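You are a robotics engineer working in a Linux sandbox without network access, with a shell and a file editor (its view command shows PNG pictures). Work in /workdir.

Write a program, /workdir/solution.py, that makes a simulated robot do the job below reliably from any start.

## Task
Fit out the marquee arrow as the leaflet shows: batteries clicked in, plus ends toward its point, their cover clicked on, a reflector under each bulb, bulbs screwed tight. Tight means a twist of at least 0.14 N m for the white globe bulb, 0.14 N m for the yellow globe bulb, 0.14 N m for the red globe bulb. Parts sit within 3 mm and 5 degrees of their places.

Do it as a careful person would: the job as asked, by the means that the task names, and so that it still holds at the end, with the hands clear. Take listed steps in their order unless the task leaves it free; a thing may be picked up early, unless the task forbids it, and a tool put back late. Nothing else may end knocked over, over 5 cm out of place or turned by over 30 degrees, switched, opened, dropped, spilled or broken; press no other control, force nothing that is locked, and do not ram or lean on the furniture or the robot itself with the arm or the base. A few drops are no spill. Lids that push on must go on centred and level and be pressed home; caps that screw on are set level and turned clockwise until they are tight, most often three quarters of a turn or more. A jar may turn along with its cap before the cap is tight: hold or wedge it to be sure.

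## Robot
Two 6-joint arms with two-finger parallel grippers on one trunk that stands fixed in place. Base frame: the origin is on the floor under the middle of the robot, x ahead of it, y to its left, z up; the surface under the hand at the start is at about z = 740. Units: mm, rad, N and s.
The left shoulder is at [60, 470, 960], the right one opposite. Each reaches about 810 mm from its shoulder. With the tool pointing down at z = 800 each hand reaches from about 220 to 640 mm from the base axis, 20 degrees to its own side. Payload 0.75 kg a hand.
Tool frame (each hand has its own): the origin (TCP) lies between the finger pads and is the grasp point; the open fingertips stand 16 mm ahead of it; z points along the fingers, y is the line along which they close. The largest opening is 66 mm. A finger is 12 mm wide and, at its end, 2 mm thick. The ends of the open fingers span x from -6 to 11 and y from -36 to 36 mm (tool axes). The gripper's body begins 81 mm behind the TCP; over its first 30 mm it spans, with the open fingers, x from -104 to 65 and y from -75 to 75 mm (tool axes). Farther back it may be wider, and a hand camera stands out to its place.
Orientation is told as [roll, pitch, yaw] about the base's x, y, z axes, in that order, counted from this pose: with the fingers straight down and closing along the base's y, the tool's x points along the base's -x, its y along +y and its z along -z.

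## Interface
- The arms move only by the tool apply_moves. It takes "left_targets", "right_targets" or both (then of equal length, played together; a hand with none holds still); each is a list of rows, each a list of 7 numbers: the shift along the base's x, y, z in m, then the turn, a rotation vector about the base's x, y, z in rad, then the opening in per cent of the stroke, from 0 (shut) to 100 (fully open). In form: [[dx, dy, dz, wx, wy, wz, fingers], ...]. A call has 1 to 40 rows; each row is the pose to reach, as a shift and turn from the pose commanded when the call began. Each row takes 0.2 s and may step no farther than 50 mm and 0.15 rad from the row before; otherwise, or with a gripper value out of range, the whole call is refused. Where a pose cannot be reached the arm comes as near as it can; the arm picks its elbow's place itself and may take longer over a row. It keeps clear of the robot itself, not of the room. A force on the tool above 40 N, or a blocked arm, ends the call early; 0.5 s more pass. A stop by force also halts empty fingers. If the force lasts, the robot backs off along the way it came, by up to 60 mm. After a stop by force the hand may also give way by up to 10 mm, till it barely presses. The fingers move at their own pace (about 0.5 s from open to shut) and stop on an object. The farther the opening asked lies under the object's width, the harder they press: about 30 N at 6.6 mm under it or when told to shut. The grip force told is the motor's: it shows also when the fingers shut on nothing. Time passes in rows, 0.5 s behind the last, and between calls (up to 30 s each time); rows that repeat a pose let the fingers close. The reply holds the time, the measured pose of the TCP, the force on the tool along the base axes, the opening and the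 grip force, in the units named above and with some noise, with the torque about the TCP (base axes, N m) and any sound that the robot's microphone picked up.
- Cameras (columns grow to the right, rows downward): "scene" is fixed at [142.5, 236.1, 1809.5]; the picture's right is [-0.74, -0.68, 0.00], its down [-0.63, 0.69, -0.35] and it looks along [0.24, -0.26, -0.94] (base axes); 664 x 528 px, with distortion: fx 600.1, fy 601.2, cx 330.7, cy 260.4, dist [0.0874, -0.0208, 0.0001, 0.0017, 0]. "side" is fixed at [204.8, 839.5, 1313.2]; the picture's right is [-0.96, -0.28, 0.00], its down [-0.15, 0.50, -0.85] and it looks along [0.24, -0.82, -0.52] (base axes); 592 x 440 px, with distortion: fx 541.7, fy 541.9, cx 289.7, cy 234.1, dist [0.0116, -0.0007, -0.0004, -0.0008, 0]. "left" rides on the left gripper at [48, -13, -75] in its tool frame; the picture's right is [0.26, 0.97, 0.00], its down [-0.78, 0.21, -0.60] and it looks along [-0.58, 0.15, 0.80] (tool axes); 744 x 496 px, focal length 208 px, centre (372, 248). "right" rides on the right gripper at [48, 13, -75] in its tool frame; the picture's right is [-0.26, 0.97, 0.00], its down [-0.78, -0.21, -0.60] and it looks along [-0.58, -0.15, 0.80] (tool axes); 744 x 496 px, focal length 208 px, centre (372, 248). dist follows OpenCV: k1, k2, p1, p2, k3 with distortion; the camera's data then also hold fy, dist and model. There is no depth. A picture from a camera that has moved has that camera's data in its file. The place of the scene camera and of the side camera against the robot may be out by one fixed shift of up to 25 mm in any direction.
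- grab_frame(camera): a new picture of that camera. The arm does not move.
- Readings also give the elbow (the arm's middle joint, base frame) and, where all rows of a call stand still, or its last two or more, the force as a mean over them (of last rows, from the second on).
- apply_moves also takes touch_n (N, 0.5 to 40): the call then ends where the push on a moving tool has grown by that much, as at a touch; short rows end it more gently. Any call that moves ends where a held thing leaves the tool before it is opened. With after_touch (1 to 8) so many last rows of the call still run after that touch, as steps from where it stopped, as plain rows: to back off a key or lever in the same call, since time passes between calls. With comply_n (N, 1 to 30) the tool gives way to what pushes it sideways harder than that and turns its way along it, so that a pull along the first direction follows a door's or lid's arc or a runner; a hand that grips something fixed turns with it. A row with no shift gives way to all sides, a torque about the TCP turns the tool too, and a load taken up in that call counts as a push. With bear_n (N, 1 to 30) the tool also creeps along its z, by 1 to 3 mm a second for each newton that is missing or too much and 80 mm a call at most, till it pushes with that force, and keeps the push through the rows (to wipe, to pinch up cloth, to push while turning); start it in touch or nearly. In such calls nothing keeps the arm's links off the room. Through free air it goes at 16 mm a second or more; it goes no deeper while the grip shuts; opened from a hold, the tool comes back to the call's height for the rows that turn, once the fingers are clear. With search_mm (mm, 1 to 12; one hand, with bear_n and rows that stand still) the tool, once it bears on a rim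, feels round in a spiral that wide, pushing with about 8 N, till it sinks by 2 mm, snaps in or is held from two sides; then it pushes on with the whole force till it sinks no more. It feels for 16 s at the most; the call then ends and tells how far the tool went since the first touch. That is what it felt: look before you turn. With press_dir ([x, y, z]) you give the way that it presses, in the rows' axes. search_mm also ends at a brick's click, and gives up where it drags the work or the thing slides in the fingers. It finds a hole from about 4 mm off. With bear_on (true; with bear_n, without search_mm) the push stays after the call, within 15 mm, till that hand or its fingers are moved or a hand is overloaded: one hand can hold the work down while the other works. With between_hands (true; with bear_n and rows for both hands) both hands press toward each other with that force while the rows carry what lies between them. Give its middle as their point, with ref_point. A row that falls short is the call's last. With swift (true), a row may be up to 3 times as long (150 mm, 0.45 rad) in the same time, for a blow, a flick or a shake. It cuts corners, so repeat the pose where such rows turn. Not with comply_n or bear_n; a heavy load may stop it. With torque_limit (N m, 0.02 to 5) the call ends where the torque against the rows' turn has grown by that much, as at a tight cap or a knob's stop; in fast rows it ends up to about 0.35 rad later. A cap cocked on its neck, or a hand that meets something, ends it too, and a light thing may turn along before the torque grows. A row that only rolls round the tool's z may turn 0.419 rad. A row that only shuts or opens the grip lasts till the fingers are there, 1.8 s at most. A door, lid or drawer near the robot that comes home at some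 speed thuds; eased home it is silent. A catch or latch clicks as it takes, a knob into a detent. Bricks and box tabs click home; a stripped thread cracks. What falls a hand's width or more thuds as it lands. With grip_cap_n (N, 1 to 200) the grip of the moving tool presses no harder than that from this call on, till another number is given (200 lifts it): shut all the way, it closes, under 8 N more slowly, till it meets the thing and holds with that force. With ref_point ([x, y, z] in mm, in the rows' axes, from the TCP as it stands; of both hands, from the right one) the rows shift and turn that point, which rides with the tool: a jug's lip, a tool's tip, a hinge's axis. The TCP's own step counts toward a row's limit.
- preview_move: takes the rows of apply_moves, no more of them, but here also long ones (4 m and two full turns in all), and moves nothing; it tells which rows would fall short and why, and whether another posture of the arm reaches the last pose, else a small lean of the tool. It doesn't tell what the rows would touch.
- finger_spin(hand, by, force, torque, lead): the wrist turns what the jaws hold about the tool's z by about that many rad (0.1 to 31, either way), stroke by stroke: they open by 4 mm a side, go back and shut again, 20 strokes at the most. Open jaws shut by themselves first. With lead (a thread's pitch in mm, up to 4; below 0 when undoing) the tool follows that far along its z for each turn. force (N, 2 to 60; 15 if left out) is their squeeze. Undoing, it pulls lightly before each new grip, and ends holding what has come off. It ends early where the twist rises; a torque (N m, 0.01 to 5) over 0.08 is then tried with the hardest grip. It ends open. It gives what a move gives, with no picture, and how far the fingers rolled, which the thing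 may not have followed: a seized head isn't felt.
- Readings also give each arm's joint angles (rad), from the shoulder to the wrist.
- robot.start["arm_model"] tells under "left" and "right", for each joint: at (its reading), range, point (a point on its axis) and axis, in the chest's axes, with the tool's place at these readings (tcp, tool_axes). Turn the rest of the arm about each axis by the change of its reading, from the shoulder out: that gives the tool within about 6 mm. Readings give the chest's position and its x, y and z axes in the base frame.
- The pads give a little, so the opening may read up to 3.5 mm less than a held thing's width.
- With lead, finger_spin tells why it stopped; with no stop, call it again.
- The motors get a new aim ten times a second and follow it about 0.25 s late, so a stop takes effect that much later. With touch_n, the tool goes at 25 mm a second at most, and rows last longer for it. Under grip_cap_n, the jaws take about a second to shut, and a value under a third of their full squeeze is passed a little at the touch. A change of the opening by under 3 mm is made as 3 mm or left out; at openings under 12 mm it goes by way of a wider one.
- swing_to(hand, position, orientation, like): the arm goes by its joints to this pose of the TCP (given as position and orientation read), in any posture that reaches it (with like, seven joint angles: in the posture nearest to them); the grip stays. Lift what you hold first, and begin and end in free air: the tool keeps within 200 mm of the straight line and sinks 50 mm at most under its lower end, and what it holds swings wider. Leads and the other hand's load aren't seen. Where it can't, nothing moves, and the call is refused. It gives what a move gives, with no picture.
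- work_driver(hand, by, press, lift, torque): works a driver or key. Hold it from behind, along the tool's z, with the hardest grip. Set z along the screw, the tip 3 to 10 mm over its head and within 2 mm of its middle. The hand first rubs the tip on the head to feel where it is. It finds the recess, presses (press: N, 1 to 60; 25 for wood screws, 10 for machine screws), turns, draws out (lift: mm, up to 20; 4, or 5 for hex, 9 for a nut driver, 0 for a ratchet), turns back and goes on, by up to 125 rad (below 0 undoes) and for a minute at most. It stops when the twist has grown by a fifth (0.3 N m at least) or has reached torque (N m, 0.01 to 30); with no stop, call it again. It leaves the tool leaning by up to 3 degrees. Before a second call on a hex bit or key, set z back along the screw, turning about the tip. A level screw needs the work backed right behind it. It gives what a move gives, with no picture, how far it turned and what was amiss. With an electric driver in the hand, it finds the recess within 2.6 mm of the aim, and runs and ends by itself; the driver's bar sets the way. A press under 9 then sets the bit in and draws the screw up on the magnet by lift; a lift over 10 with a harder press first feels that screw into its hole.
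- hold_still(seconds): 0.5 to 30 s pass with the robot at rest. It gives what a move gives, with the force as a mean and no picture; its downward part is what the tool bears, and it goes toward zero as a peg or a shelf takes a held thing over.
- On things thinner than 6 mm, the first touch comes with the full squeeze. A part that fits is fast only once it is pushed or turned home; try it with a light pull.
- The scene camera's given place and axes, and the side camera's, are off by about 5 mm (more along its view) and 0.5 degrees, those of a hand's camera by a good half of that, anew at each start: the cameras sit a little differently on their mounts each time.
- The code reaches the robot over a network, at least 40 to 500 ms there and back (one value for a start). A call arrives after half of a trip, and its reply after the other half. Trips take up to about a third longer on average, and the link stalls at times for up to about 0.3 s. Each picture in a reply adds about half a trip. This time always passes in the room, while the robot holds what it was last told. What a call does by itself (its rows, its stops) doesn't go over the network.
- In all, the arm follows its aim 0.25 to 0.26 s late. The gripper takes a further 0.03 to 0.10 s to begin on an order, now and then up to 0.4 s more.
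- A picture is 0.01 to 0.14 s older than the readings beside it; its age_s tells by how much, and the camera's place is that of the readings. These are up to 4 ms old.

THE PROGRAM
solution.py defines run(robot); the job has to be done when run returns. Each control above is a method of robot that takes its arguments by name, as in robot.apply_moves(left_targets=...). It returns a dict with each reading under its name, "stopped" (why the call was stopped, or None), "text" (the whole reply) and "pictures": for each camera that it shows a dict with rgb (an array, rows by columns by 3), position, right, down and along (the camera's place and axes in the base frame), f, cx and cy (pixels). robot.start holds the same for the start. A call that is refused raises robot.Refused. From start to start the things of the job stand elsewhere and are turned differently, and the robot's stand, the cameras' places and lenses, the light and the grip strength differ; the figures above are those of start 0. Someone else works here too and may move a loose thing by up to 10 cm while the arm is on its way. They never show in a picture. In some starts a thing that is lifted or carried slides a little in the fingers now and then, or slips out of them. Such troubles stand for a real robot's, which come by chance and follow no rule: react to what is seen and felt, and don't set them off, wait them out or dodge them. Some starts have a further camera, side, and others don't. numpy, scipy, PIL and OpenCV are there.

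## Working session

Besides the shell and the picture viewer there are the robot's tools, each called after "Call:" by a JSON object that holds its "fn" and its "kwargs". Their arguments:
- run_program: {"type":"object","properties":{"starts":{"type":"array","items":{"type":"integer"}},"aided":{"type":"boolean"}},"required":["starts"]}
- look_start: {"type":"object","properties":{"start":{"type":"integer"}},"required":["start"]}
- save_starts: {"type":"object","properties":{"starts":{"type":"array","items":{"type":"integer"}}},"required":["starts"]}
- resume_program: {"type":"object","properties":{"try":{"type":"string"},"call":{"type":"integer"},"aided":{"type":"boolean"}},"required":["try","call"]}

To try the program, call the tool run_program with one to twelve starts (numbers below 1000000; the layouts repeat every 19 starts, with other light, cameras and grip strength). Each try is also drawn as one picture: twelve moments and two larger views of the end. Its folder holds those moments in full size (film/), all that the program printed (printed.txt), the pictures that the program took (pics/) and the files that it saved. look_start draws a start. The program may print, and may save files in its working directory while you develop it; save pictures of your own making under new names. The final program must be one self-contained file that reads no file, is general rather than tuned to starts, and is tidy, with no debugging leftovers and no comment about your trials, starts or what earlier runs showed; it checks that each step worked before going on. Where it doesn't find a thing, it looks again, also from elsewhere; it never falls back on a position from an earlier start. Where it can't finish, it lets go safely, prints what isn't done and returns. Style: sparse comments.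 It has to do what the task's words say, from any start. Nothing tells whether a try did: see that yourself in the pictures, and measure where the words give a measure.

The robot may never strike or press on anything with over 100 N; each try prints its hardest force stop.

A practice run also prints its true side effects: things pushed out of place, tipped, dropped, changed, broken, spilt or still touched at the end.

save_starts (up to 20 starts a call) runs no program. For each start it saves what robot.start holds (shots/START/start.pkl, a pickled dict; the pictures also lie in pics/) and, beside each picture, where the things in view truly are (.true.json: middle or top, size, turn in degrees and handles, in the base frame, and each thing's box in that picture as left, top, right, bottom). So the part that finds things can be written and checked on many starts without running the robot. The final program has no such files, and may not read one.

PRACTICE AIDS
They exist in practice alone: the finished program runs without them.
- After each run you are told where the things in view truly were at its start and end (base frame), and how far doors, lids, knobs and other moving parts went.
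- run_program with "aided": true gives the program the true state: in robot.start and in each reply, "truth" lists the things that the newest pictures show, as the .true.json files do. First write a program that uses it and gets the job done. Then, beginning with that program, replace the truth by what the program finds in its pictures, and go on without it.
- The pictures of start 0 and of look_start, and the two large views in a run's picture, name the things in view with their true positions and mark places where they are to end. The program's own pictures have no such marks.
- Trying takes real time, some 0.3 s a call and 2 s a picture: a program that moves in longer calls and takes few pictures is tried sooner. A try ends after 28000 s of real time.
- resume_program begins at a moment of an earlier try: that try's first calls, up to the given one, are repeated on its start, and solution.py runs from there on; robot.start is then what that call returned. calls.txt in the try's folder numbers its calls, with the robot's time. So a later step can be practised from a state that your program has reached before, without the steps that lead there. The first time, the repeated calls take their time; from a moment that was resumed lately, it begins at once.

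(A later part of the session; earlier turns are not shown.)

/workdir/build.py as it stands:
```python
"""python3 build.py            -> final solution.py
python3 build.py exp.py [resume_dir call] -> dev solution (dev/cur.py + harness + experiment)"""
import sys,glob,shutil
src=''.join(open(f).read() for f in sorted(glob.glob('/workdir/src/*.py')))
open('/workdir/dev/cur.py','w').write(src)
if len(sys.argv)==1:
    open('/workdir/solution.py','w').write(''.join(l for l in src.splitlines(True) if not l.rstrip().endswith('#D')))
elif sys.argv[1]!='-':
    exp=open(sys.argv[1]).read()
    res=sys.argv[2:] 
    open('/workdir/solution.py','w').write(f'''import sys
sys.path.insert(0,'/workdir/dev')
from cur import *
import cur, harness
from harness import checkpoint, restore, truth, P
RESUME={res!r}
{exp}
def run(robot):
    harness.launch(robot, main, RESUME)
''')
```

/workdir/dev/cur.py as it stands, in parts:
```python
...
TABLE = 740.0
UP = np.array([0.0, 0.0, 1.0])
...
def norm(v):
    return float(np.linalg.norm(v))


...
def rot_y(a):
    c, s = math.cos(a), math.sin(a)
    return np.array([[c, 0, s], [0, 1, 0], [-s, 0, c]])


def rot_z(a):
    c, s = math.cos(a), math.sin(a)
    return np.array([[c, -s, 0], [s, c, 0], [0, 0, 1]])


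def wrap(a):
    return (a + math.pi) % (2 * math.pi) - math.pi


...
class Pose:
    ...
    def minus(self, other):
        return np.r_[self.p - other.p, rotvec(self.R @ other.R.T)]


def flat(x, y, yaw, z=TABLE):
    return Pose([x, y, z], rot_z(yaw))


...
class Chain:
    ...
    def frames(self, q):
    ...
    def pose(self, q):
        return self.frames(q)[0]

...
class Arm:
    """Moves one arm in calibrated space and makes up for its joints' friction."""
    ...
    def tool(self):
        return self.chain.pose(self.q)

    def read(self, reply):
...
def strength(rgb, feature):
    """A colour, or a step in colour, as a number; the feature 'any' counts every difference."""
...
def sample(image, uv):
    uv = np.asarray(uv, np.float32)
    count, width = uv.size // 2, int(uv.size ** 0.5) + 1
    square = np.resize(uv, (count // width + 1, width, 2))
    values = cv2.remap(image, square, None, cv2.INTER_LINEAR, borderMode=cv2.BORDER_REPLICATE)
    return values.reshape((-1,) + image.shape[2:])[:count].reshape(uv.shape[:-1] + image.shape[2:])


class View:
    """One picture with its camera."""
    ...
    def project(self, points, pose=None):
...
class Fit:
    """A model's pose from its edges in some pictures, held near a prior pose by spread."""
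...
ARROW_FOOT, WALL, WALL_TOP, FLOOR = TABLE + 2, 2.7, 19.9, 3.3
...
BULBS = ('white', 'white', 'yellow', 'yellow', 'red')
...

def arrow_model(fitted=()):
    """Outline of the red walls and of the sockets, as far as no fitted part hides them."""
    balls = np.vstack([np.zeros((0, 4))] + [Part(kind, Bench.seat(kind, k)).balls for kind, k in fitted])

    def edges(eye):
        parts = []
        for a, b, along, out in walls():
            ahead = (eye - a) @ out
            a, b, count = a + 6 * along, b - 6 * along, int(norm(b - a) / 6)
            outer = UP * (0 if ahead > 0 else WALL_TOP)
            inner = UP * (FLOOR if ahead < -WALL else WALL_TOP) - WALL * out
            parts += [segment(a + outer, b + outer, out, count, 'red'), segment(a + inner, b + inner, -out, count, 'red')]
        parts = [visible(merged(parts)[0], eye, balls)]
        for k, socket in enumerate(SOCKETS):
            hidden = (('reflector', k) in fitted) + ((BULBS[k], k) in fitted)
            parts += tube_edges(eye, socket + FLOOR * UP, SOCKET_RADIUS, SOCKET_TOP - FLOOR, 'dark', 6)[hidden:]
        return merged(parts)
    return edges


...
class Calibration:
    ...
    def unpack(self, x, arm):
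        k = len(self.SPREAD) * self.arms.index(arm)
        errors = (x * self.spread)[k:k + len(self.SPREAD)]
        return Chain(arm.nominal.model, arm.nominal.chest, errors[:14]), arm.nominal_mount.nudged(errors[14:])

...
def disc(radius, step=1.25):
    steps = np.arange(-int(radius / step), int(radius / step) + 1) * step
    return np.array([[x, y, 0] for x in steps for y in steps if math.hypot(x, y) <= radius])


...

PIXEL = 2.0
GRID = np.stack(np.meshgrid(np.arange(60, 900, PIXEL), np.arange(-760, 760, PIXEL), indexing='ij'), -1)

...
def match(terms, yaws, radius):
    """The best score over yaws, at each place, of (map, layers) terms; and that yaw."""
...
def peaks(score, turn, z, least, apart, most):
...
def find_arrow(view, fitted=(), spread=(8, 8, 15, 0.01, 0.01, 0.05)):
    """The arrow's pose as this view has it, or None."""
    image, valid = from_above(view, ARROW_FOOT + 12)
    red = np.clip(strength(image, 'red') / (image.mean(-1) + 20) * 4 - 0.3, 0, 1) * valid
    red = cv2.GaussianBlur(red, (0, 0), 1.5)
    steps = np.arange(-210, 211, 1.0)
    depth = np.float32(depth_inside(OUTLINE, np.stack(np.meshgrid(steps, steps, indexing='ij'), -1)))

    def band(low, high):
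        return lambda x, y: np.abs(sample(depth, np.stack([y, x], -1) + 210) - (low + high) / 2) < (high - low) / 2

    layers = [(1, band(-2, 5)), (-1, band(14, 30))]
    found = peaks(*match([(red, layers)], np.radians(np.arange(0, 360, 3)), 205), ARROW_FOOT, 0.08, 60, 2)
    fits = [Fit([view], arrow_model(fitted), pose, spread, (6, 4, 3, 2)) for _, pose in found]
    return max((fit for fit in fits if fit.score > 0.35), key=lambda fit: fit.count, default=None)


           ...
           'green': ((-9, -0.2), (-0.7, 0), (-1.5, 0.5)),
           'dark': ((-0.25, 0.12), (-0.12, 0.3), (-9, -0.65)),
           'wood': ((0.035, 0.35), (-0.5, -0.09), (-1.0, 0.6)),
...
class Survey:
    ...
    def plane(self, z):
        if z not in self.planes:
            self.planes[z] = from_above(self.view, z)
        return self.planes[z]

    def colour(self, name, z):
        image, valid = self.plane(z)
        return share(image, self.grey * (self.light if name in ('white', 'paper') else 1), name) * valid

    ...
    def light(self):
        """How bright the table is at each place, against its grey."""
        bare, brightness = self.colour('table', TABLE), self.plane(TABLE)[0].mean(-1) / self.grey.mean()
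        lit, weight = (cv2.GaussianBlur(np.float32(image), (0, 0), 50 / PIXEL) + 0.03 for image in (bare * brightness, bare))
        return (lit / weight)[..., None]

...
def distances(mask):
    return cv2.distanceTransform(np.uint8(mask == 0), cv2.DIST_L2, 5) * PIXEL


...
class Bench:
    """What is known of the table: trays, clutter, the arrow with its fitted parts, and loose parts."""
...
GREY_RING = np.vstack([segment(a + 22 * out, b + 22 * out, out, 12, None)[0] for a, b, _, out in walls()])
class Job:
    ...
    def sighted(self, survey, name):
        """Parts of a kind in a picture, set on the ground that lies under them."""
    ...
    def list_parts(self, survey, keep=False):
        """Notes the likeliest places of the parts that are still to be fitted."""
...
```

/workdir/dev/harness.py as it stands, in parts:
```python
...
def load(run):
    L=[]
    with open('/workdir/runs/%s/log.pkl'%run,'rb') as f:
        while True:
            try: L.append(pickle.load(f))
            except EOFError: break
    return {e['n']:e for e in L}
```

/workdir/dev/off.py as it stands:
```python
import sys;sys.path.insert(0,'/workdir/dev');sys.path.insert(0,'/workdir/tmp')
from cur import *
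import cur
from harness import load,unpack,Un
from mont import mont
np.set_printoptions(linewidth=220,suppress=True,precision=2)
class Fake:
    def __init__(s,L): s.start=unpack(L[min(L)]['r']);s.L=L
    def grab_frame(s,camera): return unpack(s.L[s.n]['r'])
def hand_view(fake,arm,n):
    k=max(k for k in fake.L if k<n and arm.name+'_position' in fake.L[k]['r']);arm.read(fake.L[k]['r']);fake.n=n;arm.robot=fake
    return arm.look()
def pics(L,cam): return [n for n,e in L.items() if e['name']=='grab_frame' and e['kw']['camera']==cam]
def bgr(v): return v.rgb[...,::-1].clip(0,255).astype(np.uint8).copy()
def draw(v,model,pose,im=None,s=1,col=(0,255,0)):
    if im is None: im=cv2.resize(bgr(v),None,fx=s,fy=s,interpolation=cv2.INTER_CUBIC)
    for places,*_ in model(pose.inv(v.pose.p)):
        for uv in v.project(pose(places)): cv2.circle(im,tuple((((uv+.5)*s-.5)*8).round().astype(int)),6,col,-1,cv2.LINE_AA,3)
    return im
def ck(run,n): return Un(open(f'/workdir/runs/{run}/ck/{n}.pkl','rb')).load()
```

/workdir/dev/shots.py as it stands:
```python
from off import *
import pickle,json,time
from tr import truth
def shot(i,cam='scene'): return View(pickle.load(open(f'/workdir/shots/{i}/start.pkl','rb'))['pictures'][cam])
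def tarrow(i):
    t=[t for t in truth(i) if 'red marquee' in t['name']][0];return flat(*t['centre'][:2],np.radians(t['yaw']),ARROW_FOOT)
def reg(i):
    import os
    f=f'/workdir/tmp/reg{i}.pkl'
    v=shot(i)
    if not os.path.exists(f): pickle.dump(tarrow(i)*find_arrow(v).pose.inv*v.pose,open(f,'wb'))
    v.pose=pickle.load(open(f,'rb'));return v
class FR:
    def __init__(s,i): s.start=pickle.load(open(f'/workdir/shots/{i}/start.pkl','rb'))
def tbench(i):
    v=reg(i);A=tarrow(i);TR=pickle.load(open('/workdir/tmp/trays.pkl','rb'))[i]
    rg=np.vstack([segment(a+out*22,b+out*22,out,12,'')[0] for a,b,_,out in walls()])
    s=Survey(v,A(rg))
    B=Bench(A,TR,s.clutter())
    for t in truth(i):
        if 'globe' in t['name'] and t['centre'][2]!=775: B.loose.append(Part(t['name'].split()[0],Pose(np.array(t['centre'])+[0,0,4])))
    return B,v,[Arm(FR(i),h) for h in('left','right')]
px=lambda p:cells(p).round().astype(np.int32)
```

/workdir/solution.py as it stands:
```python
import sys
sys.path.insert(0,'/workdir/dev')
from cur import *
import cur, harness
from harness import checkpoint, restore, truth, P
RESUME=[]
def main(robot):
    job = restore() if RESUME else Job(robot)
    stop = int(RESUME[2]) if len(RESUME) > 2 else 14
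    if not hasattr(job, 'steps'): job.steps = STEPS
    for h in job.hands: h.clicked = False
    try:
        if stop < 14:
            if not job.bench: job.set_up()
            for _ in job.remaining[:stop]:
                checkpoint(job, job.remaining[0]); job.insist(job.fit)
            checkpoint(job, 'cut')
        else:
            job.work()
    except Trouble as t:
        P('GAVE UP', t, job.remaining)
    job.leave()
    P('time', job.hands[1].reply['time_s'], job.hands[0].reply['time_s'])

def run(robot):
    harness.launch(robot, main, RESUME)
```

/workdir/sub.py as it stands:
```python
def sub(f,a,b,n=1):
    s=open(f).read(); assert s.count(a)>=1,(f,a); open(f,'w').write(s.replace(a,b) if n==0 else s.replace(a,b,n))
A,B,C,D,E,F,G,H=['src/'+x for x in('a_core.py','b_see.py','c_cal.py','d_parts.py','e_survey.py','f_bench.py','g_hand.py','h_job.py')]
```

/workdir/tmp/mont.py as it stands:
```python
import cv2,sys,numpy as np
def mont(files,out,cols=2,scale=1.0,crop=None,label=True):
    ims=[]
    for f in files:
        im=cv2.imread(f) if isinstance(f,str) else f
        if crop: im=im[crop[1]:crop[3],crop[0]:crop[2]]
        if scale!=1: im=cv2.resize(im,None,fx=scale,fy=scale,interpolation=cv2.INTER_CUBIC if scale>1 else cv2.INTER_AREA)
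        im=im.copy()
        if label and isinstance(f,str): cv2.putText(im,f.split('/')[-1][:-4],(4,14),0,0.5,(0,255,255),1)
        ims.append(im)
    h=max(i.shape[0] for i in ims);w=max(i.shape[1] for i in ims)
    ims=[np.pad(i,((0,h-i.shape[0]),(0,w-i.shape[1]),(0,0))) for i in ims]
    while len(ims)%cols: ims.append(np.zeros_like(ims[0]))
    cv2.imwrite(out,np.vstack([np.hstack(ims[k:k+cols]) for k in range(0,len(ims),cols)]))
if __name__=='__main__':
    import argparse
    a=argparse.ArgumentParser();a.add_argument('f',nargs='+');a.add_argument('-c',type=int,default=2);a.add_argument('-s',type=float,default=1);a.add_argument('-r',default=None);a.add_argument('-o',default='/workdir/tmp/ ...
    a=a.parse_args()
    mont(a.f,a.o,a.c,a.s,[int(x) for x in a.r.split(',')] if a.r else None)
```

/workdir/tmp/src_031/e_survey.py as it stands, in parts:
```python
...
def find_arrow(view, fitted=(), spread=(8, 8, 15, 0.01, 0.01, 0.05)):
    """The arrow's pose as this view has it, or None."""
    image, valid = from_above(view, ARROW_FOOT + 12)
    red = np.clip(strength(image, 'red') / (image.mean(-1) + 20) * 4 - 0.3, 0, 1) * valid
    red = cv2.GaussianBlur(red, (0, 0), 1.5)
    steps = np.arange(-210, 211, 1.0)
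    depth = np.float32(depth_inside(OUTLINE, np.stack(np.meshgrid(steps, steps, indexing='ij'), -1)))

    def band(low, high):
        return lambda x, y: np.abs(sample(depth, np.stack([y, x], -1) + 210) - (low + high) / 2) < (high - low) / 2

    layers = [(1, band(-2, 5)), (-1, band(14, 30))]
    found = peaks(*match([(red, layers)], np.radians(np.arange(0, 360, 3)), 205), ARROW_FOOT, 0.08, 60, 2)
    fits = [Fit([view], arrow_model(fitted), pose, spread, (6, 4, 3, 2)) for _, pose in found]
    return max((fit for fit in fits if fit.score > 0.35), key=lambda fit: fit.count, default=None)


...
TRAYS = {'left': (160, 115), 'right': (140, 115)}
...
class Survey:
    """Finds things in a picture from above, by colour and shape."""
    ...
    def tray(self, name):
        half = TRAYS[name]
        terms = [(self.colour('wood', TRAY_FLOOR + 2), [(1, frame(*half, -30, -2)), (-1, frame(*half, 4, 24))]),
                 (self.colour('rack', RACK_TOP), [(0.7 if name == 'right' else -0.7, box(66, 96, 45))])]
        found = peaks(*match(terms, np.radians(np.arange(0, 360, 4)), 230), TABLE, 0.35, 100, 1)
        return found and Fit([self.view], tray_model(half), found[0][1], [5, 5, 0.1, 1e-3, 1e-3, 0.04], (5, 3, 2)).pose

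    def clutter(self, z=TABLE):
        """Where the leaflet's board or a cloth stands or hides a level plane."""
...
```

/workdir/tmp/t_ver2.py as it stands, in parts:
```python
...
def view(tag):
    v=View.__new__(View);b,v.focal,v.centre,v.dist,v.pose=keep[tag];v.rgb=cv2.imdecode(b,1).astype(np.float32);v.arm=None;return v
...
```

```bash
cd /workdir && sed -n 1,40p tmp/t_list.py; cat > tmp/sc.py <<'E'
from off import *
import pickle,json,glob,os
NM={'white':'white g','yellow':'yellow g','red':'red g','battery':'green b','reflector':'silver','cover':'battery cover'}
def things(T): return T['things'] if isinstance(T,dict) else T
def shot(s):
    st=pickle.load(open(f'/workdir/shots/{s}/start.pkl','rb'))
    return st,things(json.load(open(f'/workdir/shots/{s}/pics/000_scene.true.json')))
def true_arrow(T):
    a=[t for t in T if 'red marquee' in t['name']]
    return flat(*a[0]['centre'][:2],np.radians(a[0]['yaw']),ARROW_FOOT) if a else None
SHOTS=sorted(int(os.path.basename(d)) for d in glob.glob('/workdir/shots/*'))
E
cat > tmp/t_arrow.py <<'E'
from sc import *
import time
out=[]
t0=time.time()
for s in SHOTS:
    st,T=shot(s);v=View(st['pictures']['scene']);a=true_arrow(T)
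    f=find_arrow(v)
    e=f.pose.minus(a) if f and a else None
    out.append((round(f.score,2) if f else 0,s,None if e is None else (round(norm(e[:2])),round(e[2]),round(e[5],2))))
out.sort(key=lambda o:o[0]);print(out[:25],time.time()-t0)
print([o for o in out if o[2] and (o[2][0]>35 or abs(o[2][2])>0.05)])
E
./py tmp/t_arrow.py
```

```text
from shots import *
import sys
NM={'white':'white g','yellow':'yellow g','red':'red g','battery':'green b','reflector':'silver','cover':'cover'}
def tjob(i):
    B,v,_=tbench(i);J=Job(FR(i));J.bench=B
    for h in J.hands: h.bench=B
    J.list_parts(J.survey(v));return J
def truejob(i):
    J=tjob(i);B=J.bench;B.loose=[]
    for t in truth(i):
        for k,n in NM.items():
            if n in t['name']:
                c=np.array(t['centre']);y=np.radians(t['yaw']);g=B.ground_at(c)
                if k in BULBS:
                    tl=np.radians(t['tilt']);ax=rot_z(y)@rot_y(tl)@UP
                    pose=Pose(c+9*ax,rot_z(y)@rot_y(tl))
                elif k=='battery': pose=flat(*c[:2],y,TRAY_FLOOR+7)*LYING
                else: pose=flat(*c[:2],y,TRAY_FLOOR)
                B.loose.append(Part(k,pose,pose.p+UP))
    return J
if __name__=='__main__':
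  for i in range(19):
    t=time.time();J=tjob(i);out=[]
    for p in J.bench.loose:
        T=[t for t in truth(i) if NM[p.kind] in t['name']]
        e=min([norm((np.array(t['centre'])-p.pose.p)[:2]) for t in T],default=999)
        out.append('%s%s%.0f/%.1f'%('!!' if e>14 else '',p.kind[:3],e,p.score))
    print(i,len(out),' '.join(out),'%.1fs'%(time.time()-t))
[(0, 1009, None), (0, 1029, None), (0.51, 1005, (13, 9, np.float64(-0.0))), (0.56, 0, (6, -3, np.float64(-0.01))), (0.56, 1080, (6, 21, np.float64(0.0))), (0.57, 5, (7, 19, np.float64(-0.01))), (0.57, 1018, (10, 18, np.float64(-0.0))), (0.59, 1021, (6, 25, np.float64(-0.01))), (0.59, 1027, (14, 14, np.float64(0.01))), (0.6, 1037, (11, 16, np.float64(-0.01))), (0.61, 1001, (9, 21, np.float64(-0.02))), (0.62, 1041, (11, 10, np.float64(0.0))), (0.62, 1099, (4, 22, np.float64(0.01))), (0.63, 10, (7, 11, np.float64(0.0))), (0.63, 1008, (22, 13, np.float64(0.01))), (0.64, 1022, (14, 22, np.float64(0.01))), (0.65, 4, (21, 19, np.float64(0.0))), (0.66, 2, (7, 21, np.float64(0.01))), (0.66, 1068, (11, 30, np.float64(-0.01))), (0.68, 1000, (13, 22, np.float64(0.0))), (0.68, 1051, (11, 21, np.float64(0.0))), (0.69, 1046, (18, 7, np.float64(0.0))), (0.7, 1011, (14, 18, np.float64(0.0))), (0.7, 1014, (10, 35, np.float64(-0.01))), (0.7, 1095, (2, 31, np.float64(-0.01)))] 182.64689826965332
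[]
```

```bash
cd /workdir && cat > tmp/m9.py <<'E'
from sc import *
ims=[bgr(View(shot(s)[0]['pictures']['scene'])) for s in (1009,1029,1005)]
cv2.imwrite('tmp/v.png',np.hstack([cv2.resize(i,(664,528)) for i in ims]))
E
./py tmp/m9.py
```

```text
(no output)
```

View /workdir/tmp/v.png

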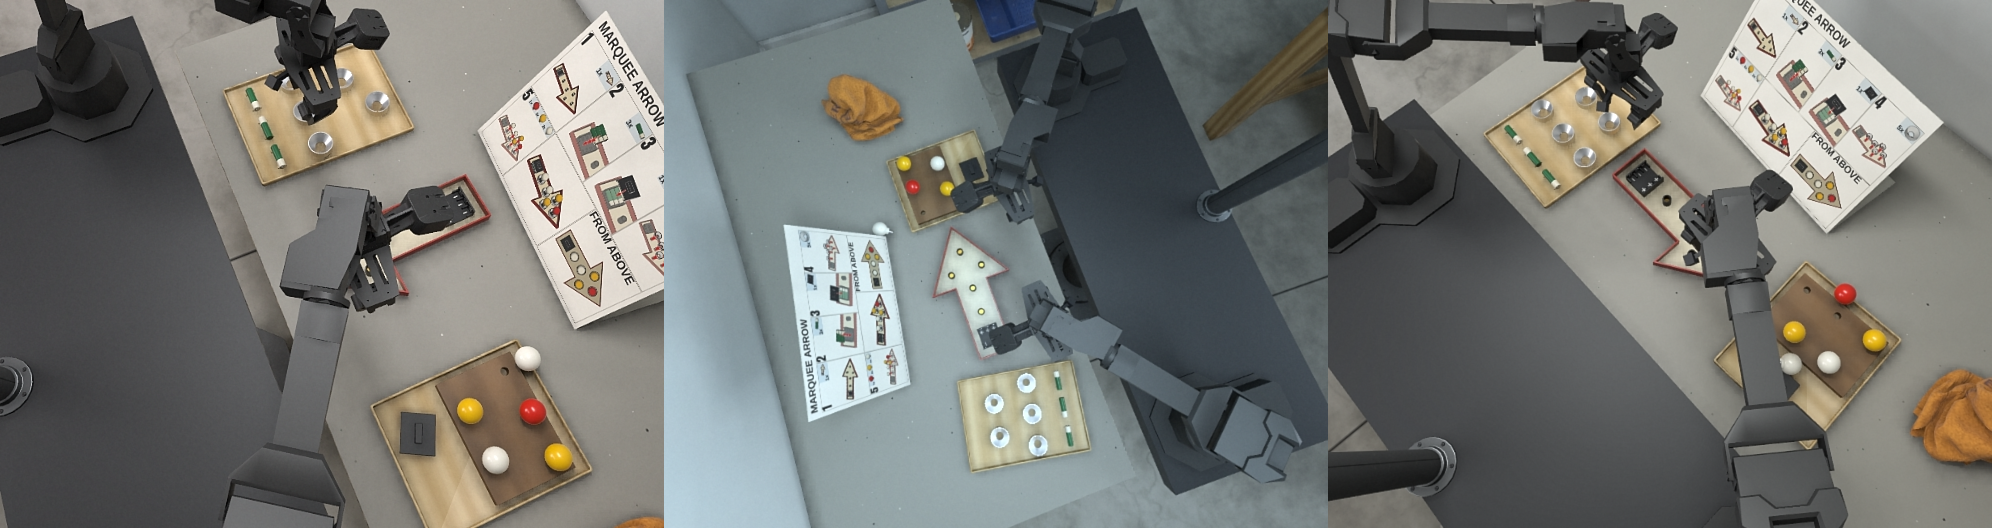

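```bash
cd /workdir && cp -r src tmp/src_032 && cat > tmp/e9.py <<'E'
from sub import *
sub(F,"return cv2.distanceTransform(np.uint8(mask == 0), cv2.DIST_L2, 5) * PIXEL","return np.minimum(cv2.distanceTransform(np.uint8(mask == 0), cv2.DIST_L2, 5), 999) * PIXEL")
sub(B,'''def arrow_model(fitted=()):
    """Outline of the red walls and of the sockets, as far as no fitted part hides them."""''','''def arrow_model(fitted=(), blur=0.0):
    """Outline of the walls and sockets, as far as no fitted part hides them. No wall looks thinner than blur."""''')
sub(B,'''            outer = UP * (0 if ahead > 0 else WALL_TOP)
            inner = UP * (FLOOR if ahead < -WALL else WALL_TOP) - WALL * out
''','''            width = WALL + abs(ahead) * (WALL_TOP - FLOOR / 2) / eye[2]
            halo = out * ((width ** 4 + blur ** 4) ** 0.25 - width) / 2
            outer = UP * (0 if ahead > 0 else WALL_TOP) + halo
            inner = UP * (FLOOR if ahead < -WALL else WALL_TOP) - WALL * out - halo
''')
sub(E,'''    red = np.clip(strength(image, 'red') / (image.mean(-1) + 20) * 4 - 0.3, 0, 1) * valid
    red = cv2.GaussianBlur(red, (0, 0), 1.5)
''','''    red = cv2.GaussianBlur(strength(image, 'red') / (image.mean(-1) + 20), (0, 0), 0.7)
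    ridges = np.clip(8 * cv2.morphologyEx(np.maximum(red, np.median(red)), cv2.MORPH_TOPHAT, np.ones((9, 9))), 0, 1) * valid
''')
sub(E,'''    layers = [(1, band(-2, 5)), (-1, band(14, 30))]
    found = peaks(*match([(red, layers)], np.radians(np.arange(0, 360, 3)), 205), ARROW_FOOT, 0.08, 60, 2)
    fits = [Fit([view], arrow_model(fitted), pose, spread, (6, 4, 3, 2)) for _, pose in found]
''','''    terms = [(cv2.GaussianBlur(ridges, (0, 0), 1.5), [(1, band(-2, 5)), (-1, band(14, 30))])]
    found = peaks(*match(terms, np.radians(np.arange(0, 360, 3)), 205), ARROW_FOOT, 0.02, 40, 4)
    model = arrow_model(fitted, BLUR * (view.pose.p[2] - TABLE) / view.focal[0])
    fits = [Fit([view], model, pose, spread, (6, 4, 3, 2)) for _, pose in found]
    DBG[:] = [(round(s, 2), round(f.score, 2)) for (s, _), f in zip(found, fits)]  #D
''')
sub(E,"PIXEL = 2.0\n","PIXEL, BLUR = 2.0, 2.4\nDBG = []  #D\n")
E
python3 -c "
import sys; sys.path.insert(0,'/workdir'); exec(open('tmp/e9.py').read())" && python3 build.py - && cat > tmp/t_arrow.py <<'E'
from sc import *
import time
t0=time.time()
cases=[]
for s in SHOTS:
    st,T=shot(s);cases.append((s,st['pictures']['scene'],true_arrow(T)))
for run,ns in (('032_start60',[3]),('032_start62',[32,140,280,293,637])):
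    L=load(run)
    for n in ns:
        if L[n]['name']=='grab_frame': cases.append(((run[-2:],n),unpack(L[n]['r'])['pictures']['scene'],true_arrow(things(L[n]['r']['truth']))))
out=[];keep=[]
for s,p,a in cases:
    v=View(p);f=find_arrow(v)
    e=f.pose.minus(a) if f and a else None
    out.append((round(f.score,2) if f else 0,s,None if e is None else (round(norm(e[:2])),round(e[2]),round(float(e[5]),2)),list(cur.DBG[:2])))
    if f: keep.append((s,p,a,f.pose))
pickle.dump(keep,open('tmp/arrows.pkl','wb'))
for o in sorted(out,key=lambda o:o[0])[:12]+[o for o in out if o[1]==1029 or type(o[1])==tuple]: print(o)
print([o for o in out if o[2] and (o[2][0]>35 or abs(o[2][2])>0.05)])
print('second',sorted([o[3][1] for o in out if len(o[3])>1],key=lambda x:-x[1])[:8])
print('z',np.percentile([o[2][1] for o in out if o[2]],[0,10,50,90,100]),time.time()-t0)
E
./py tmp/t_arrow.py
```

```text
(0, 1009, None, [(0.37, 0.26), (0.25, 0.26)])
(0.51, 1005, (13, 7, -0.0), [(0.52, 0.51), (0.31, 0.33)])
(0.57, 5, (7, 18, -0.01), [(0.56, 0.57), (0.3, 0.31)])
(0.6, 0, (6, -1, -0.01), [(0.58, 0.6), (0.28, 0.2)])
(0.6, 1021, (6, 25, -0.01), [(0.56, 0.6), (0.32, 0.25)])
(0.64, 1022, (14, 22, 0.01), [(0.55, 0.64), (0.32, 0.27)])
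(0.65, 1008, (22, 15, 0.01), [(0.55, 0.65), (0.28, 0.14)])
(0.65, 1027, (13, 16, 0.01), [(0.55, 0.65), (0.28, 0.2)])
(0.66, 2, (7, 21, 0.01), [(0.54, 0.66), (0.3, 0.3)])
(0.67, 1037, (11, 20, -0.01), [(0.53, 0.67), (0.31, 0.3)])
(0.71, 4, (21, 20, 0.0), [(0.58, 0.71), (0.23, 0.19)])
(0.71, 1099, (5, 26, 0.01), [(0.6, 0.71), (0.29, 0.21)])
(0.9, 1029, (6, 27, -0.0), [(0.59, 0.9), (0.25, 0.25)])
(1.0, ('60', 3), (6, 32, 0.01), [(0.63, 1.0), (0.25, 0.35)])
(0.99, ('62', 32), (4, 25, -0.01), [(0.68, 0.99), (0.28, 0.37)])
(0.99, ('62', 140), (3, 26, -0.0), [(0.68, 0.99), (0.28, 0.37)])
(0.88, ('62', 280), (4, 26, -0.01), [(0.61, 0.88), (0.24, 0.3)])
(0.88, ('62', 293), (4, 26, 0.01), [(0.6, 0.88), (0.24, 0.28)])
(0.85, ('62', 637), (4, 28, -0.01), [(0.56, 0.85), (0.24, 0.29)])
[]
second [(0.27, 0.37), (0.33, 0.37), (0.29, 0.37), (0.3, 0.37), (0.33, 0.37), (0.3, 0.37), (0.31, 0.37), (0.33, 0.37)]
z [-1.  15.3 23.5 31.  44. ] 176.84604573249817
```

```bash
cd /workdir && sed -i 's/if fit.score > 0.35), key=lambda fit: fit.count/if fit.score > 0.45), key=lambda fit: fit.count/' src/e_survey.py && python3 build.py - && cat > tmp/t_setup.py <<'E'
from sc import *
import sys,time
class FR:
    def __init__(s,st): s.start=st
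ST=shot(0)[0]
def setup(p,a,seen):
    v=View(p);J=Job(FR(ST));v.pose=a*seen.inv*v.pose
    S=Survey(v,a(GREY_RING));trays={n:S.tray(n) for n in TRAYS}
    if not all(trays.values()): return None,v
    J.bench=Bench(a,trays,S.clutter());J.list_parts(S);return J,v
def arm_mask(st,v):
    m=np.zeros(v.rgb.shape[:2],np.uint8)
    for n in ('left','right'):
        A=Arm(FR(st),n);tool,pts,_=A.chain.frames(A.q)
        line=np.vstack([np.linspace(pts[0],pts[2],10),np.linspace(pts[2],pts[3],14),np.linspace(pts[3],tool.p,8),tool([[60,0,-90],[-90,0,-90]])])
        for q in line:
            cv2.circle(m,tuple(v.project(q).astype(int).tolist()),int(62*v.focal[0]/norm(q-v.pose.p)),1,-1)
    return m
if __name__=='__main__':
  part=int(sys.argv[1]);res=[]
  for s,p,a,seen in pickle.load(open('tmp/arrows.pkl','rb'))[part::2]:
    if type(s)==tuple: continue
    st,T=shot(s);J,v=setup(p,a,seen)
    if not J: print(s,'NO TRAYS');continue
    m=arm_mask(st,v);notes=[]
    for name,key in (('left','reflector tray'),('right','bulb tray')):
        for t in T:
            if key in t['name']:
                e=norm(J.bench.trays[name].p[:2]-t['centre'][:2]);dy=wrap(2*(J.bench.trays[name].yaw-np.radians(t['yaw'])))/2
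                res.append((s,'tray',e,abs(dy),0))
                if e>7 or abs(dy)>0.04: notes.append('%s tray %.0f %.2f'%(name,e,dy))
    for k,n in NM.items():
        for t in T:
            if n in t['name']:
                c=np.array(t['centre'])
                if k in BULBS: c=c+9*rot_z(np.radians(t['yaw']))@rot_y(np.radians(t['tilt']))@UP
                if sample(m,v.project(c[None]))[0]: continue
                e,sc=min([(norm((c-q.pose.p)[:2]),q.score) for q in J.bench.loose if q.kind==k],default=(999,0))
                res.append((s,k,e,sc,t['tilt']))
                if e>(20 if k in BULBS and t['tilt']>5 else 7) or sc<0.66: notes.append('%s %s e%.0f s%.2f'%(k,c[:2].round(),e,sc))
    if notes: print(s,notes)
  pickle.dump(res,open('tmp/setup%d.pkl'%part,'wb'))
E
(./py tmp/t_setup.py 0 > tmp/o0.txt 2>&1 &  ./py tmp/t_setup.py 1 > tmp/o1.txt 2>&1; wait); cat tmp/o0.txt tmp/o1.txt | sort -n | cut -c1-250; ./py - <<'E'
import pickle,numpy as np
R=sum([pickle.load(open(f'tmp/setup{k}.pkl','rb')) for k in (0,1)],[])
for k in sorted({r[1] for r in R}):
    x=np.array([r[2:4] for r in R if r[1]==k and r[4]<5]);print(k,len(x),np.percentile(x[:,0],[50,90,99]).round(1),np.percentile(x[:,1],[1,10,50]).round(2))
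E
```

```text
0 ['right tray 2 -1.56']
1 ['left tray 3 1.56']
2 ['right tray 3 1.57', 'white [ 572. -274.] e8 s1.00', 'red [ 536. -351.] e7 s0.78']
3 ['left tray 1 -1.57']
4 ['right tray 4 1.56']
5 ['left tray 2 -1.56']
6 ['left tray 3 1.57', 'red [ 487. -204.] e8 s0.97']
7 ['left tray 4 -1.56']
8 ['left tray 3 -1.56']
9 ['right tray 4 1.56']
10 ['left tray 2 1.57']
11 ['right tray 3 -1.57']
12 ['left tray 1 -1.56']
13 ['right tray 1 -1.56']
14 ['left tray 0 1.56']
15 ['right tray 3 1.56']
16 ['right tray 3 1.56']
17 ['left tray 4 -1.56']
18 ['right tray 2 1.57']
1000 ['right tray 1 -1.57']
1001 ['left tray 2 -1.57']
1002 ['right tray 4 1.56']
1003 ['yellow [ 578. -379.] e9 s0.74']
1004 ['left tray 2 1.56']
1005 ['left tray 3 -1.56', 'red [ 537. -273.] e11 s0.99']
1006 ['right tray 2 -1.57']
1007 ['left tray 1 -1.56']
1008 ['right tray 2 1.57']
1010 ['left tray 2 -1.57']
1011 ['right tray 2 1.57']
1012 ['left tray 4 -1.56', 'cover [ 338. -360.] e956 s0.48']
1013 ['left tray 4 -1.57']
1014 ['left tray 2 -1.55']
1015 ['right tray 1 1.57']
1016 ['right tray 2 1.56', 'red [ 587. -405.] e9 s0.52']
1017 ['right tray 2 1.57']
1018 ['right tray 3 -1.56']
1019 ['right tray 3 -1.57']
1020 ['right tray 2 -1.56']
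1021 ['right tray 1 1.57']
1022 ['left tray 3 1.56']
1023 ['left tray 2 1.56']
1024 ['left tray 1 -1.56']
1025 ['left tray 2 1.57']
1026 ['right tray 1 -1.57']
1027 ['right tray 2 1.57']
1028 ['right tray 2 1.56', 'white [ 572. -274.] e9 s1.00']
1029 ['left tray 4 1.57']
1030 ['right tray 1 1.57']
1031 ['right tray 4 -1.55']
1032 ['right tray 2 1.57']
1033 ['left tray 3 -1.55']
1034 ['right tray 1 -1.57']
1035 ['right tray 3 1.56']
1036 ['left tray 2 -1.56']
1037 ['right tray 1 -1.57']
1038 ['right tray 1 1.57']
1039 ['right tray 1 -1.56']
1040 ['left tray 1 1.57']
1041 ['right tray 3 1.56']
1042 ['left tray 1 1.56']
1043 ['left tray 3 -1.56', 'red [ 537. -273.] e9 s0.91']
1044 ['right tray 2 -1.56']
1045 ['left tray 3 -1.56']
1046 ['left tray 4 1.56']
1047 ['right tray 3 1.56']
1048 ['left tray 1 1.57']
1049 ['right tray 1 -1.57']
1050 ['left tray 4 -1.55']
1051 ['left tray 5 1.57']
1052 ['right tray 3 -1.56']
1053 ['right tray 1 -1.57']
1054 ['right tray 1 1.57']
1055 ['right tray 2 1.57']
1056 ['left tray 5 -1.56']
1057 ['left tray 2 -1.56']
1058 ['right tray 2 -1.56']
1059 ['right tray 4 1.56']
1060 ['left tray 3 1.56']
1061 ['right tray 3 1.57']
1062 ['left tray 1 -1.56', 'reflector [375. 462.] e13 s0.77', 'reflector [371. 384.] e11 s0.81', 'reflector [367. 306.] e10 s0.84', 'cover [ 325. -304.] e302 s0.40']
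1063 ['right tray 1 -1.57']
1064 ['right tray 1 -1.57']
1065 ['right tray 3 1.56']
1066 ['right tray 3 1.57', 'white [ 572. -274.] e9 s1.00']
1067 ['right tray 2 1.57', 'cover [ 350. -353.] e125 s0.64']
1068 ['left tray 3 1.57']
1069 ['right tray 3 -1.56']
1070 ['left tray 2 1.57']
1071 ['right tray 4 -1.57']
1072 ['left tray 2 -1.57']
1073 ['right tray 1 1.56']
1074 ['right tray 2 1.57']
1075 ['right tray 1 -1.57']
1076 ['right tray 2 -1.57']
1077 ['left tray 1 -1.56']
1078 ['left tray 5 1.57']
1079 ['right tray 5 1.56', 'yellow [ 578. -379.] e7 s0.84']
1080 ['left tray 1 1.56']
1081 ['left tray 3 -1.57']
1082 ['left tray 4 1.57']
1083 ['left tray 1 -1.56']
1084 ['right tray 3 1.55']
1085 ['right tray 2 1.56', 'white [ 572. -274.] e8 s1.00']
1086 ['right tray 2 1.57']
1087 ['right tray 2 1.57']
1088 ['right tray 3 -1.56']
1089 ['right tray 3 -1.57', 'red [ 487. -204.] e9 s0.96']
1090 ['left tray 2 -1.55']
1091 ['left tray 2 -1.57']
1092 ['left tray 2 1.57']
1093 ['right tray 2 1.57']
1094 ['left tray 2 -1.56']
1095 ['left tray 3 -1.56']
1096 ['right tray 2 -1.56']
1097 ['left tray 3 1.57']
1098 ['right tray 3 1.56']
1099 ['left tray 1 1.56']
battery 263 [2.7 4.5 6.3] [0.88 0.93 1.  ]
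cover 68 [  2.8   4.5 518.1] [0.45 0.78 0.97]
red 58 [3.  7.  9.7] [0.64 0.78 0.82]
reflector 500 [2.2 3.7 5.6] [0.73 0.81 0.97]
tray 117 [2.3 3.9 5.1] [1.55 1.56 1.56]
white 113 [2.5 3.9 8.5] [0.93 1.   1.  ]
yellow 180 [2.5 4.3 6.3] [0.77 0.83 0.95]
```

```bash
cd /workdir && cat > tmp/m9.py <<'E'
from sc import *
import sys
ims=[cv2.resize(bgr(View(shot(int(s))[0]['pictures']['scene'])),(664,528)) for s in sys.argv[1:]]
while len(ims)%2: ims.append(ims[0]*0)
cv2.imwrite('tmp/v.png',np.vstack([np.hstack(ims[k:k+2]) for k in range(0,len(ims),2)]))
E
./py tmp/m9.py 1012 1062 1067 1016
```

```text
(no output)
```

View /workdir/tmp/v.png

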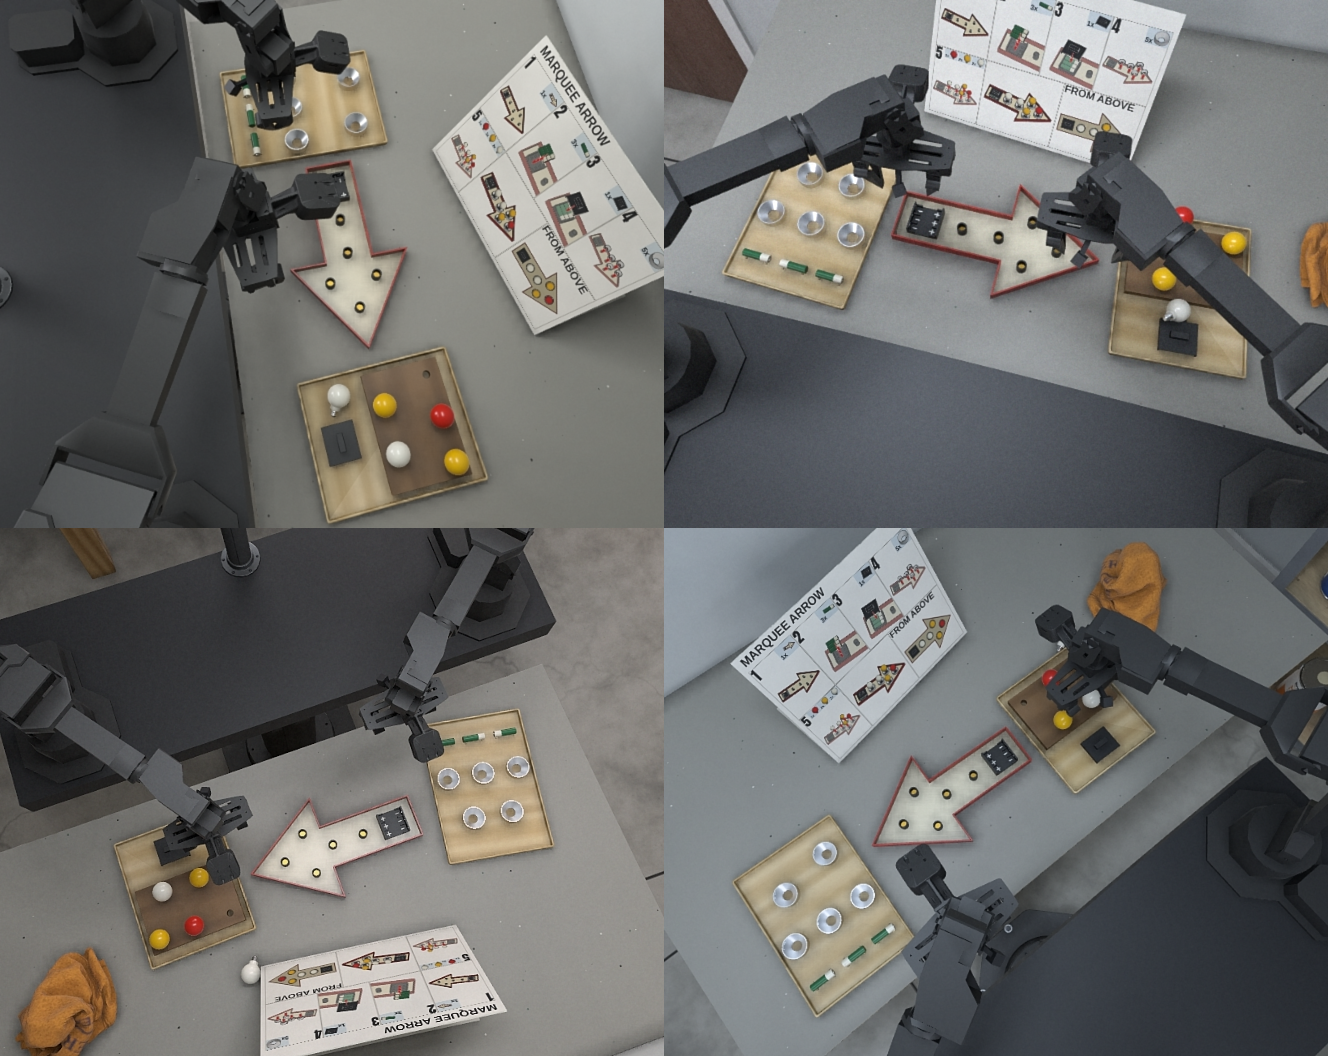

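```bash
cd /workdir && cat > tmp/t_cov.py <<'E'
from t_setup import *
rows=[]
for s,p,a,seen in pickle.load(open('tmp/arrows.pkl','rb')):
    if type(s)==tuple: continue
    st,T=shot(s);v=View(p);v.pose=a*seen.inv*v.pose;m=arm_mask(st,v)
    grey=np.median(sample(v.rgb,v.project(a(GREY_RING))),0)
    def logs(pts):
        c=(np.median(sample(v.rgb,v.project(pts)),0)+2)/(grey+2);return np.log([c[0]/c[1],c[2]/c[1],c.mean()])
    for t in T:
        c=np.array(t['centre'])
        if sample(m,v.project(c[None]))[0]: continue
        for k,n in NM.items():
            if n in t['name']:
                if k=='cover': rows.append((s,k,logs(c+disc(22,3))))
                elif k in BULBS: rows.append((s,k,logs(c+9*rot_z(np.radians(t['yaw']))@rot_y(np.radians(t['tilt']))@UP+disc(14,3))))
                elif k=='reflector': rows.append((s,k,logs(c+6*UP+np.array([d for d in disc(21,2) if norm(d)>14]))))
                else: rows.append((s,k,logs(flat(*c[:2],np.radians(t['yaw']),c[2])(np.array([[x,y,3] for x in range(-18,2,2) for y in (-3,0,3)])))))
        if 'reflector tray' in t['name']: rows.append((s,'wood',logs(c+disc(100,8))))
for k in sorted({r[1] for r in rows}):
    x=np.array([r[2] for r in rows if r[1]==k]);print(k,len(x),*[np.percentile(x[:,j],[0,3,50,97,100]).round(2) for j in range(3)])
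print([r for r in rows if r[1]=='cover' and r[0] in (1012,1062)])
E
./py tmp/t_cov.py
```

```text
battery 263 [-0.62 -0.58 -0.44 -0.27 -0.16] [-0.35 -0.32 -0.24 -0.2  -0.17] [-0.55 -0.49 -0.32 -0.17 -0.13]
cover 68 [-0.07 -0.06 -0.04 -0.02 -0.01] [0.05 0.05 0.06 0.08 0.08] [-1.39 -1.35 -1.03 -0.78 -0.57]
red 100 [1.07 1.17 1.37 1.44 1.45] [-0.26 -0.2  -0.14 -0.08 -0.01] [-0.58 -0.54 -0.39 -0.19 -0.13]
reflector 500 [-0.08 -0.05 -0.02  0.02  0.05] [-0.03  0.01  0.05  0.07  0.08] [-0.03  0.05  0.38  0.64  0.7 ]
white 180 [-0.06 -0.04 -0.01  0.01  0.03] [-0.04 -0.03 -0.01  0.01  0.03] [0.06 0.23 0.45 0.6  0.72]
wood 41 [0.04 0.07 0.09 0.1  0.11] [-0.21 -0.2  -0.18 -0.15 -0.15] [0.15 0.17 0.26 0.38 0.43]
yellow 178 [0.17 0.18 0.21 0.22 0.23] [-1.93 -1.84 -1.69 -1.5  -1.16] [-0.19 -0.09  0.03  0.19  0.31]
[(1012, 'cover', array([-0.05,  0.06, -0.57], dtype=float32)), (1062, 'cover', array([-0.06,  0.07, -0.94], dtype=float32))]
```

```bash
cd /workdir && cat > tmp/t_cov2.py <<'E'
from t_setup import *
for s,p,a,seen in pickle.load(open('tmp/arrows.pkl','rb')):
    if s!=1062: continue
    J,v=setup(p,a,seen);S=Survey(v,a(GREY_RING))
    print(seen.minus(a)*[1,1,1,1e3,1e3,1e3],[(round(sc,2),q.p.round()) for sc,q in S.things('cover',J.bench.inside>-170)])
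    print([(round(q.score,2),q.pose.p.round()) for q in J.sighted(S,'cover')])
    z=TABLE+12
    ims=[S.plane(z)[0][...,::-1]]+[np.dstack([x*255]*3) for x in (S.colour('dark',z),S.colour('white',z),S.clutter(z))]
    cv2.imwrite('tmp/v.png',np.vstack([np.hstack(ims[:2]),np.hstack(ims[2:])]).astype(np.uint8))
E
./py tmp/t_cov2.py
```

```text
[-4.15  3.91 14.69  0.78 -0.2  -2.13] [(0.71, array([426., 182., 752.])), (0.61, array([ 96., 494., 752.])), (0.47, array([ 90., 468., 752.])), (0.47, array([524., 372., 752.])), (0.46, array([ 552., -106.,  752.])), (0.44, array([ 86., 384., 752.])), (0.4, array([ 450., -200.,  752.])), (0.4, array([ 84., 410., 752.]))]
[(0.63, array([427., 183., 740.])), (0.39, array([ 96., 496., 740.])), (0.28, array([ 90., 470., 740.])), (0.34, array([523., 372., 744.])), (0.4, array([ 554., -106.,  740.])), (0.32, array([ 86., 385., 740.])), (0.37, array([ 451., -200.,  740.])), (0.2, array([ 84., 411., 740.]))]
```

View /workdir/tmp/v.png

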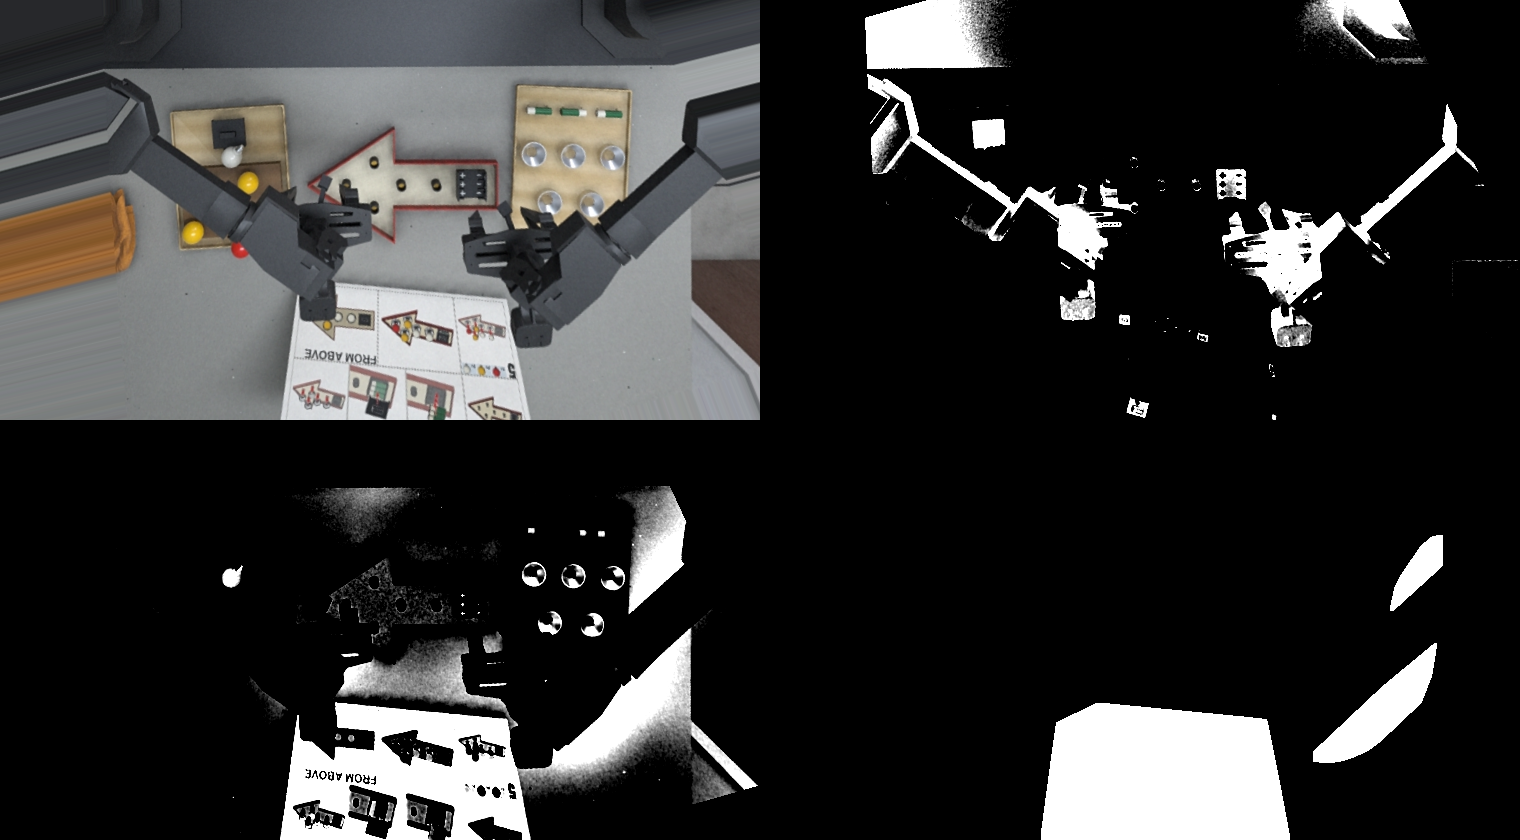

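```bash
cd /workdir && cat > tmp/e10.py <<'E'
from sub import *
sub(E,"'dark': ((-0.25, 0.12), (-0.12, 0.3), (-9, -0.65)),","'dark': ((-0.25, 0.12), (-0.04, 0.3), (-9, -0.45)),")
sub(E,'''        bare, brightness = self.colour('table', TABLE), self.plane(TABLE)[0].mean(-1) / self.grey.mean()
        lit, weight = (cv2.GaussianBlur(np.float32(image), (0, 0), 50 / PIXEL) + 0.03 for image in (bare * brightness, bare))
''','''        brightness = self.plane(TABLE)[0].mean(-1) / self.grey.mean()
        bare = self.colour('table', TABLE) * brightness ** 4
        lit, weight = (cv2.GaussianBlur(np.float32(image), (0, 0), 50 / PIXEL) + 0.02 for image in (bare * brightness, bare))
''')
E
python3 -c "
import sys; sys.path.insert(0,'/workdir'); exec(open('tmp/e10.py').read())" && python3 build.py - && sed -i "s/    print(\[(round(q.score/    print([state_of(t) for t in J.bench.trays.values()]);print([(round(q.score/" tmp/t_cov2.py && ./py tmp/t_cov2.py; sed -i 's/dy=wrap(2\*(J.bench.trays\[name\].yaw-np.radians(t\[.yaw.\])))\/2/dy=wrap(2*(J.bench.trays[name].yaw-np.radians(t["yaw"]+90)))\/2/' tmp/t_setup.py; (./py tmp/t_setup.py 0 > tmp/o0.txt 2>&1 &  ./py tmp/t_setup.py 1 > tmp/o1.txt 2>&1; wait); cat tmp/o0.txt tmp/o1.txt | sort -n | cut -c1-250
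```

```text
[-4.15  3.91 14.69  0.78 -0.2  -2.13] [(0.82, array([428., 182., 752.])), (0.52, array([722., 304., 752.])), (0.52, array([162., 532., 752.])), (0.44, array([ 452., -198.,  752.])), (0.42, array([ 336., -288.,  752.])), (0.4, array([ 554., -104.,  752.])), (0.39, array([554., 196., 752.])), (0.38, array([ 512., -294.,  752.]))]
[array([395.36, 383.1 ,   3.1 ]), array([375.38, 383.86,  -0.04])]
[(0.68, array([429., 183., 740.])), (0.42, array([724., 305., 740.])), (0.37, array([162., 534., 740.])), (0.38, array([ 453., -198.,  740.])), (0.29, array([ 337., -289.,  740.])), (0.36, array([ 556., -104.,  740.])), (0.38, array([556., 197., 740.])), (0.28, array([ 513., -295.,  740.]))]
2 ['white [ 572. -274.] e8 s1.00', 'red [ 536. -351.] e7 s0.78']
6 ['red [ 487. -204.] e8 s0.97']
1003 ['yellow [ 578. -379.] e9 s0.74']
1005 ['red [ 537. -273.] e11 s0.99']
1016 ['red [ 587. -405.] e9 s0.52']
1028 ['white [ 572. -274.] e9 s1.00']
1043 ['red [ 537. -273.] e9 s0.91']
1062 ['reflector [375. 462.] e13 s0.76', 'reflector [371. 384.] e11 s0.80', 'reflector [367. 306.] e10 s0.83', 'cover [ 325. -304.] e728 s0.42']
1066 ['white [ 572. -274.] e9 s1.00']
1067 ['cover [ 350. -353.] e126 s0.65']
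1079 ['yellow [ 578. -379.] e7 s0.84']
1085 ['white [ 572. -274.] e8 s1.00']
1089 ['red [ 487. -204.] e9 s0.96']
```

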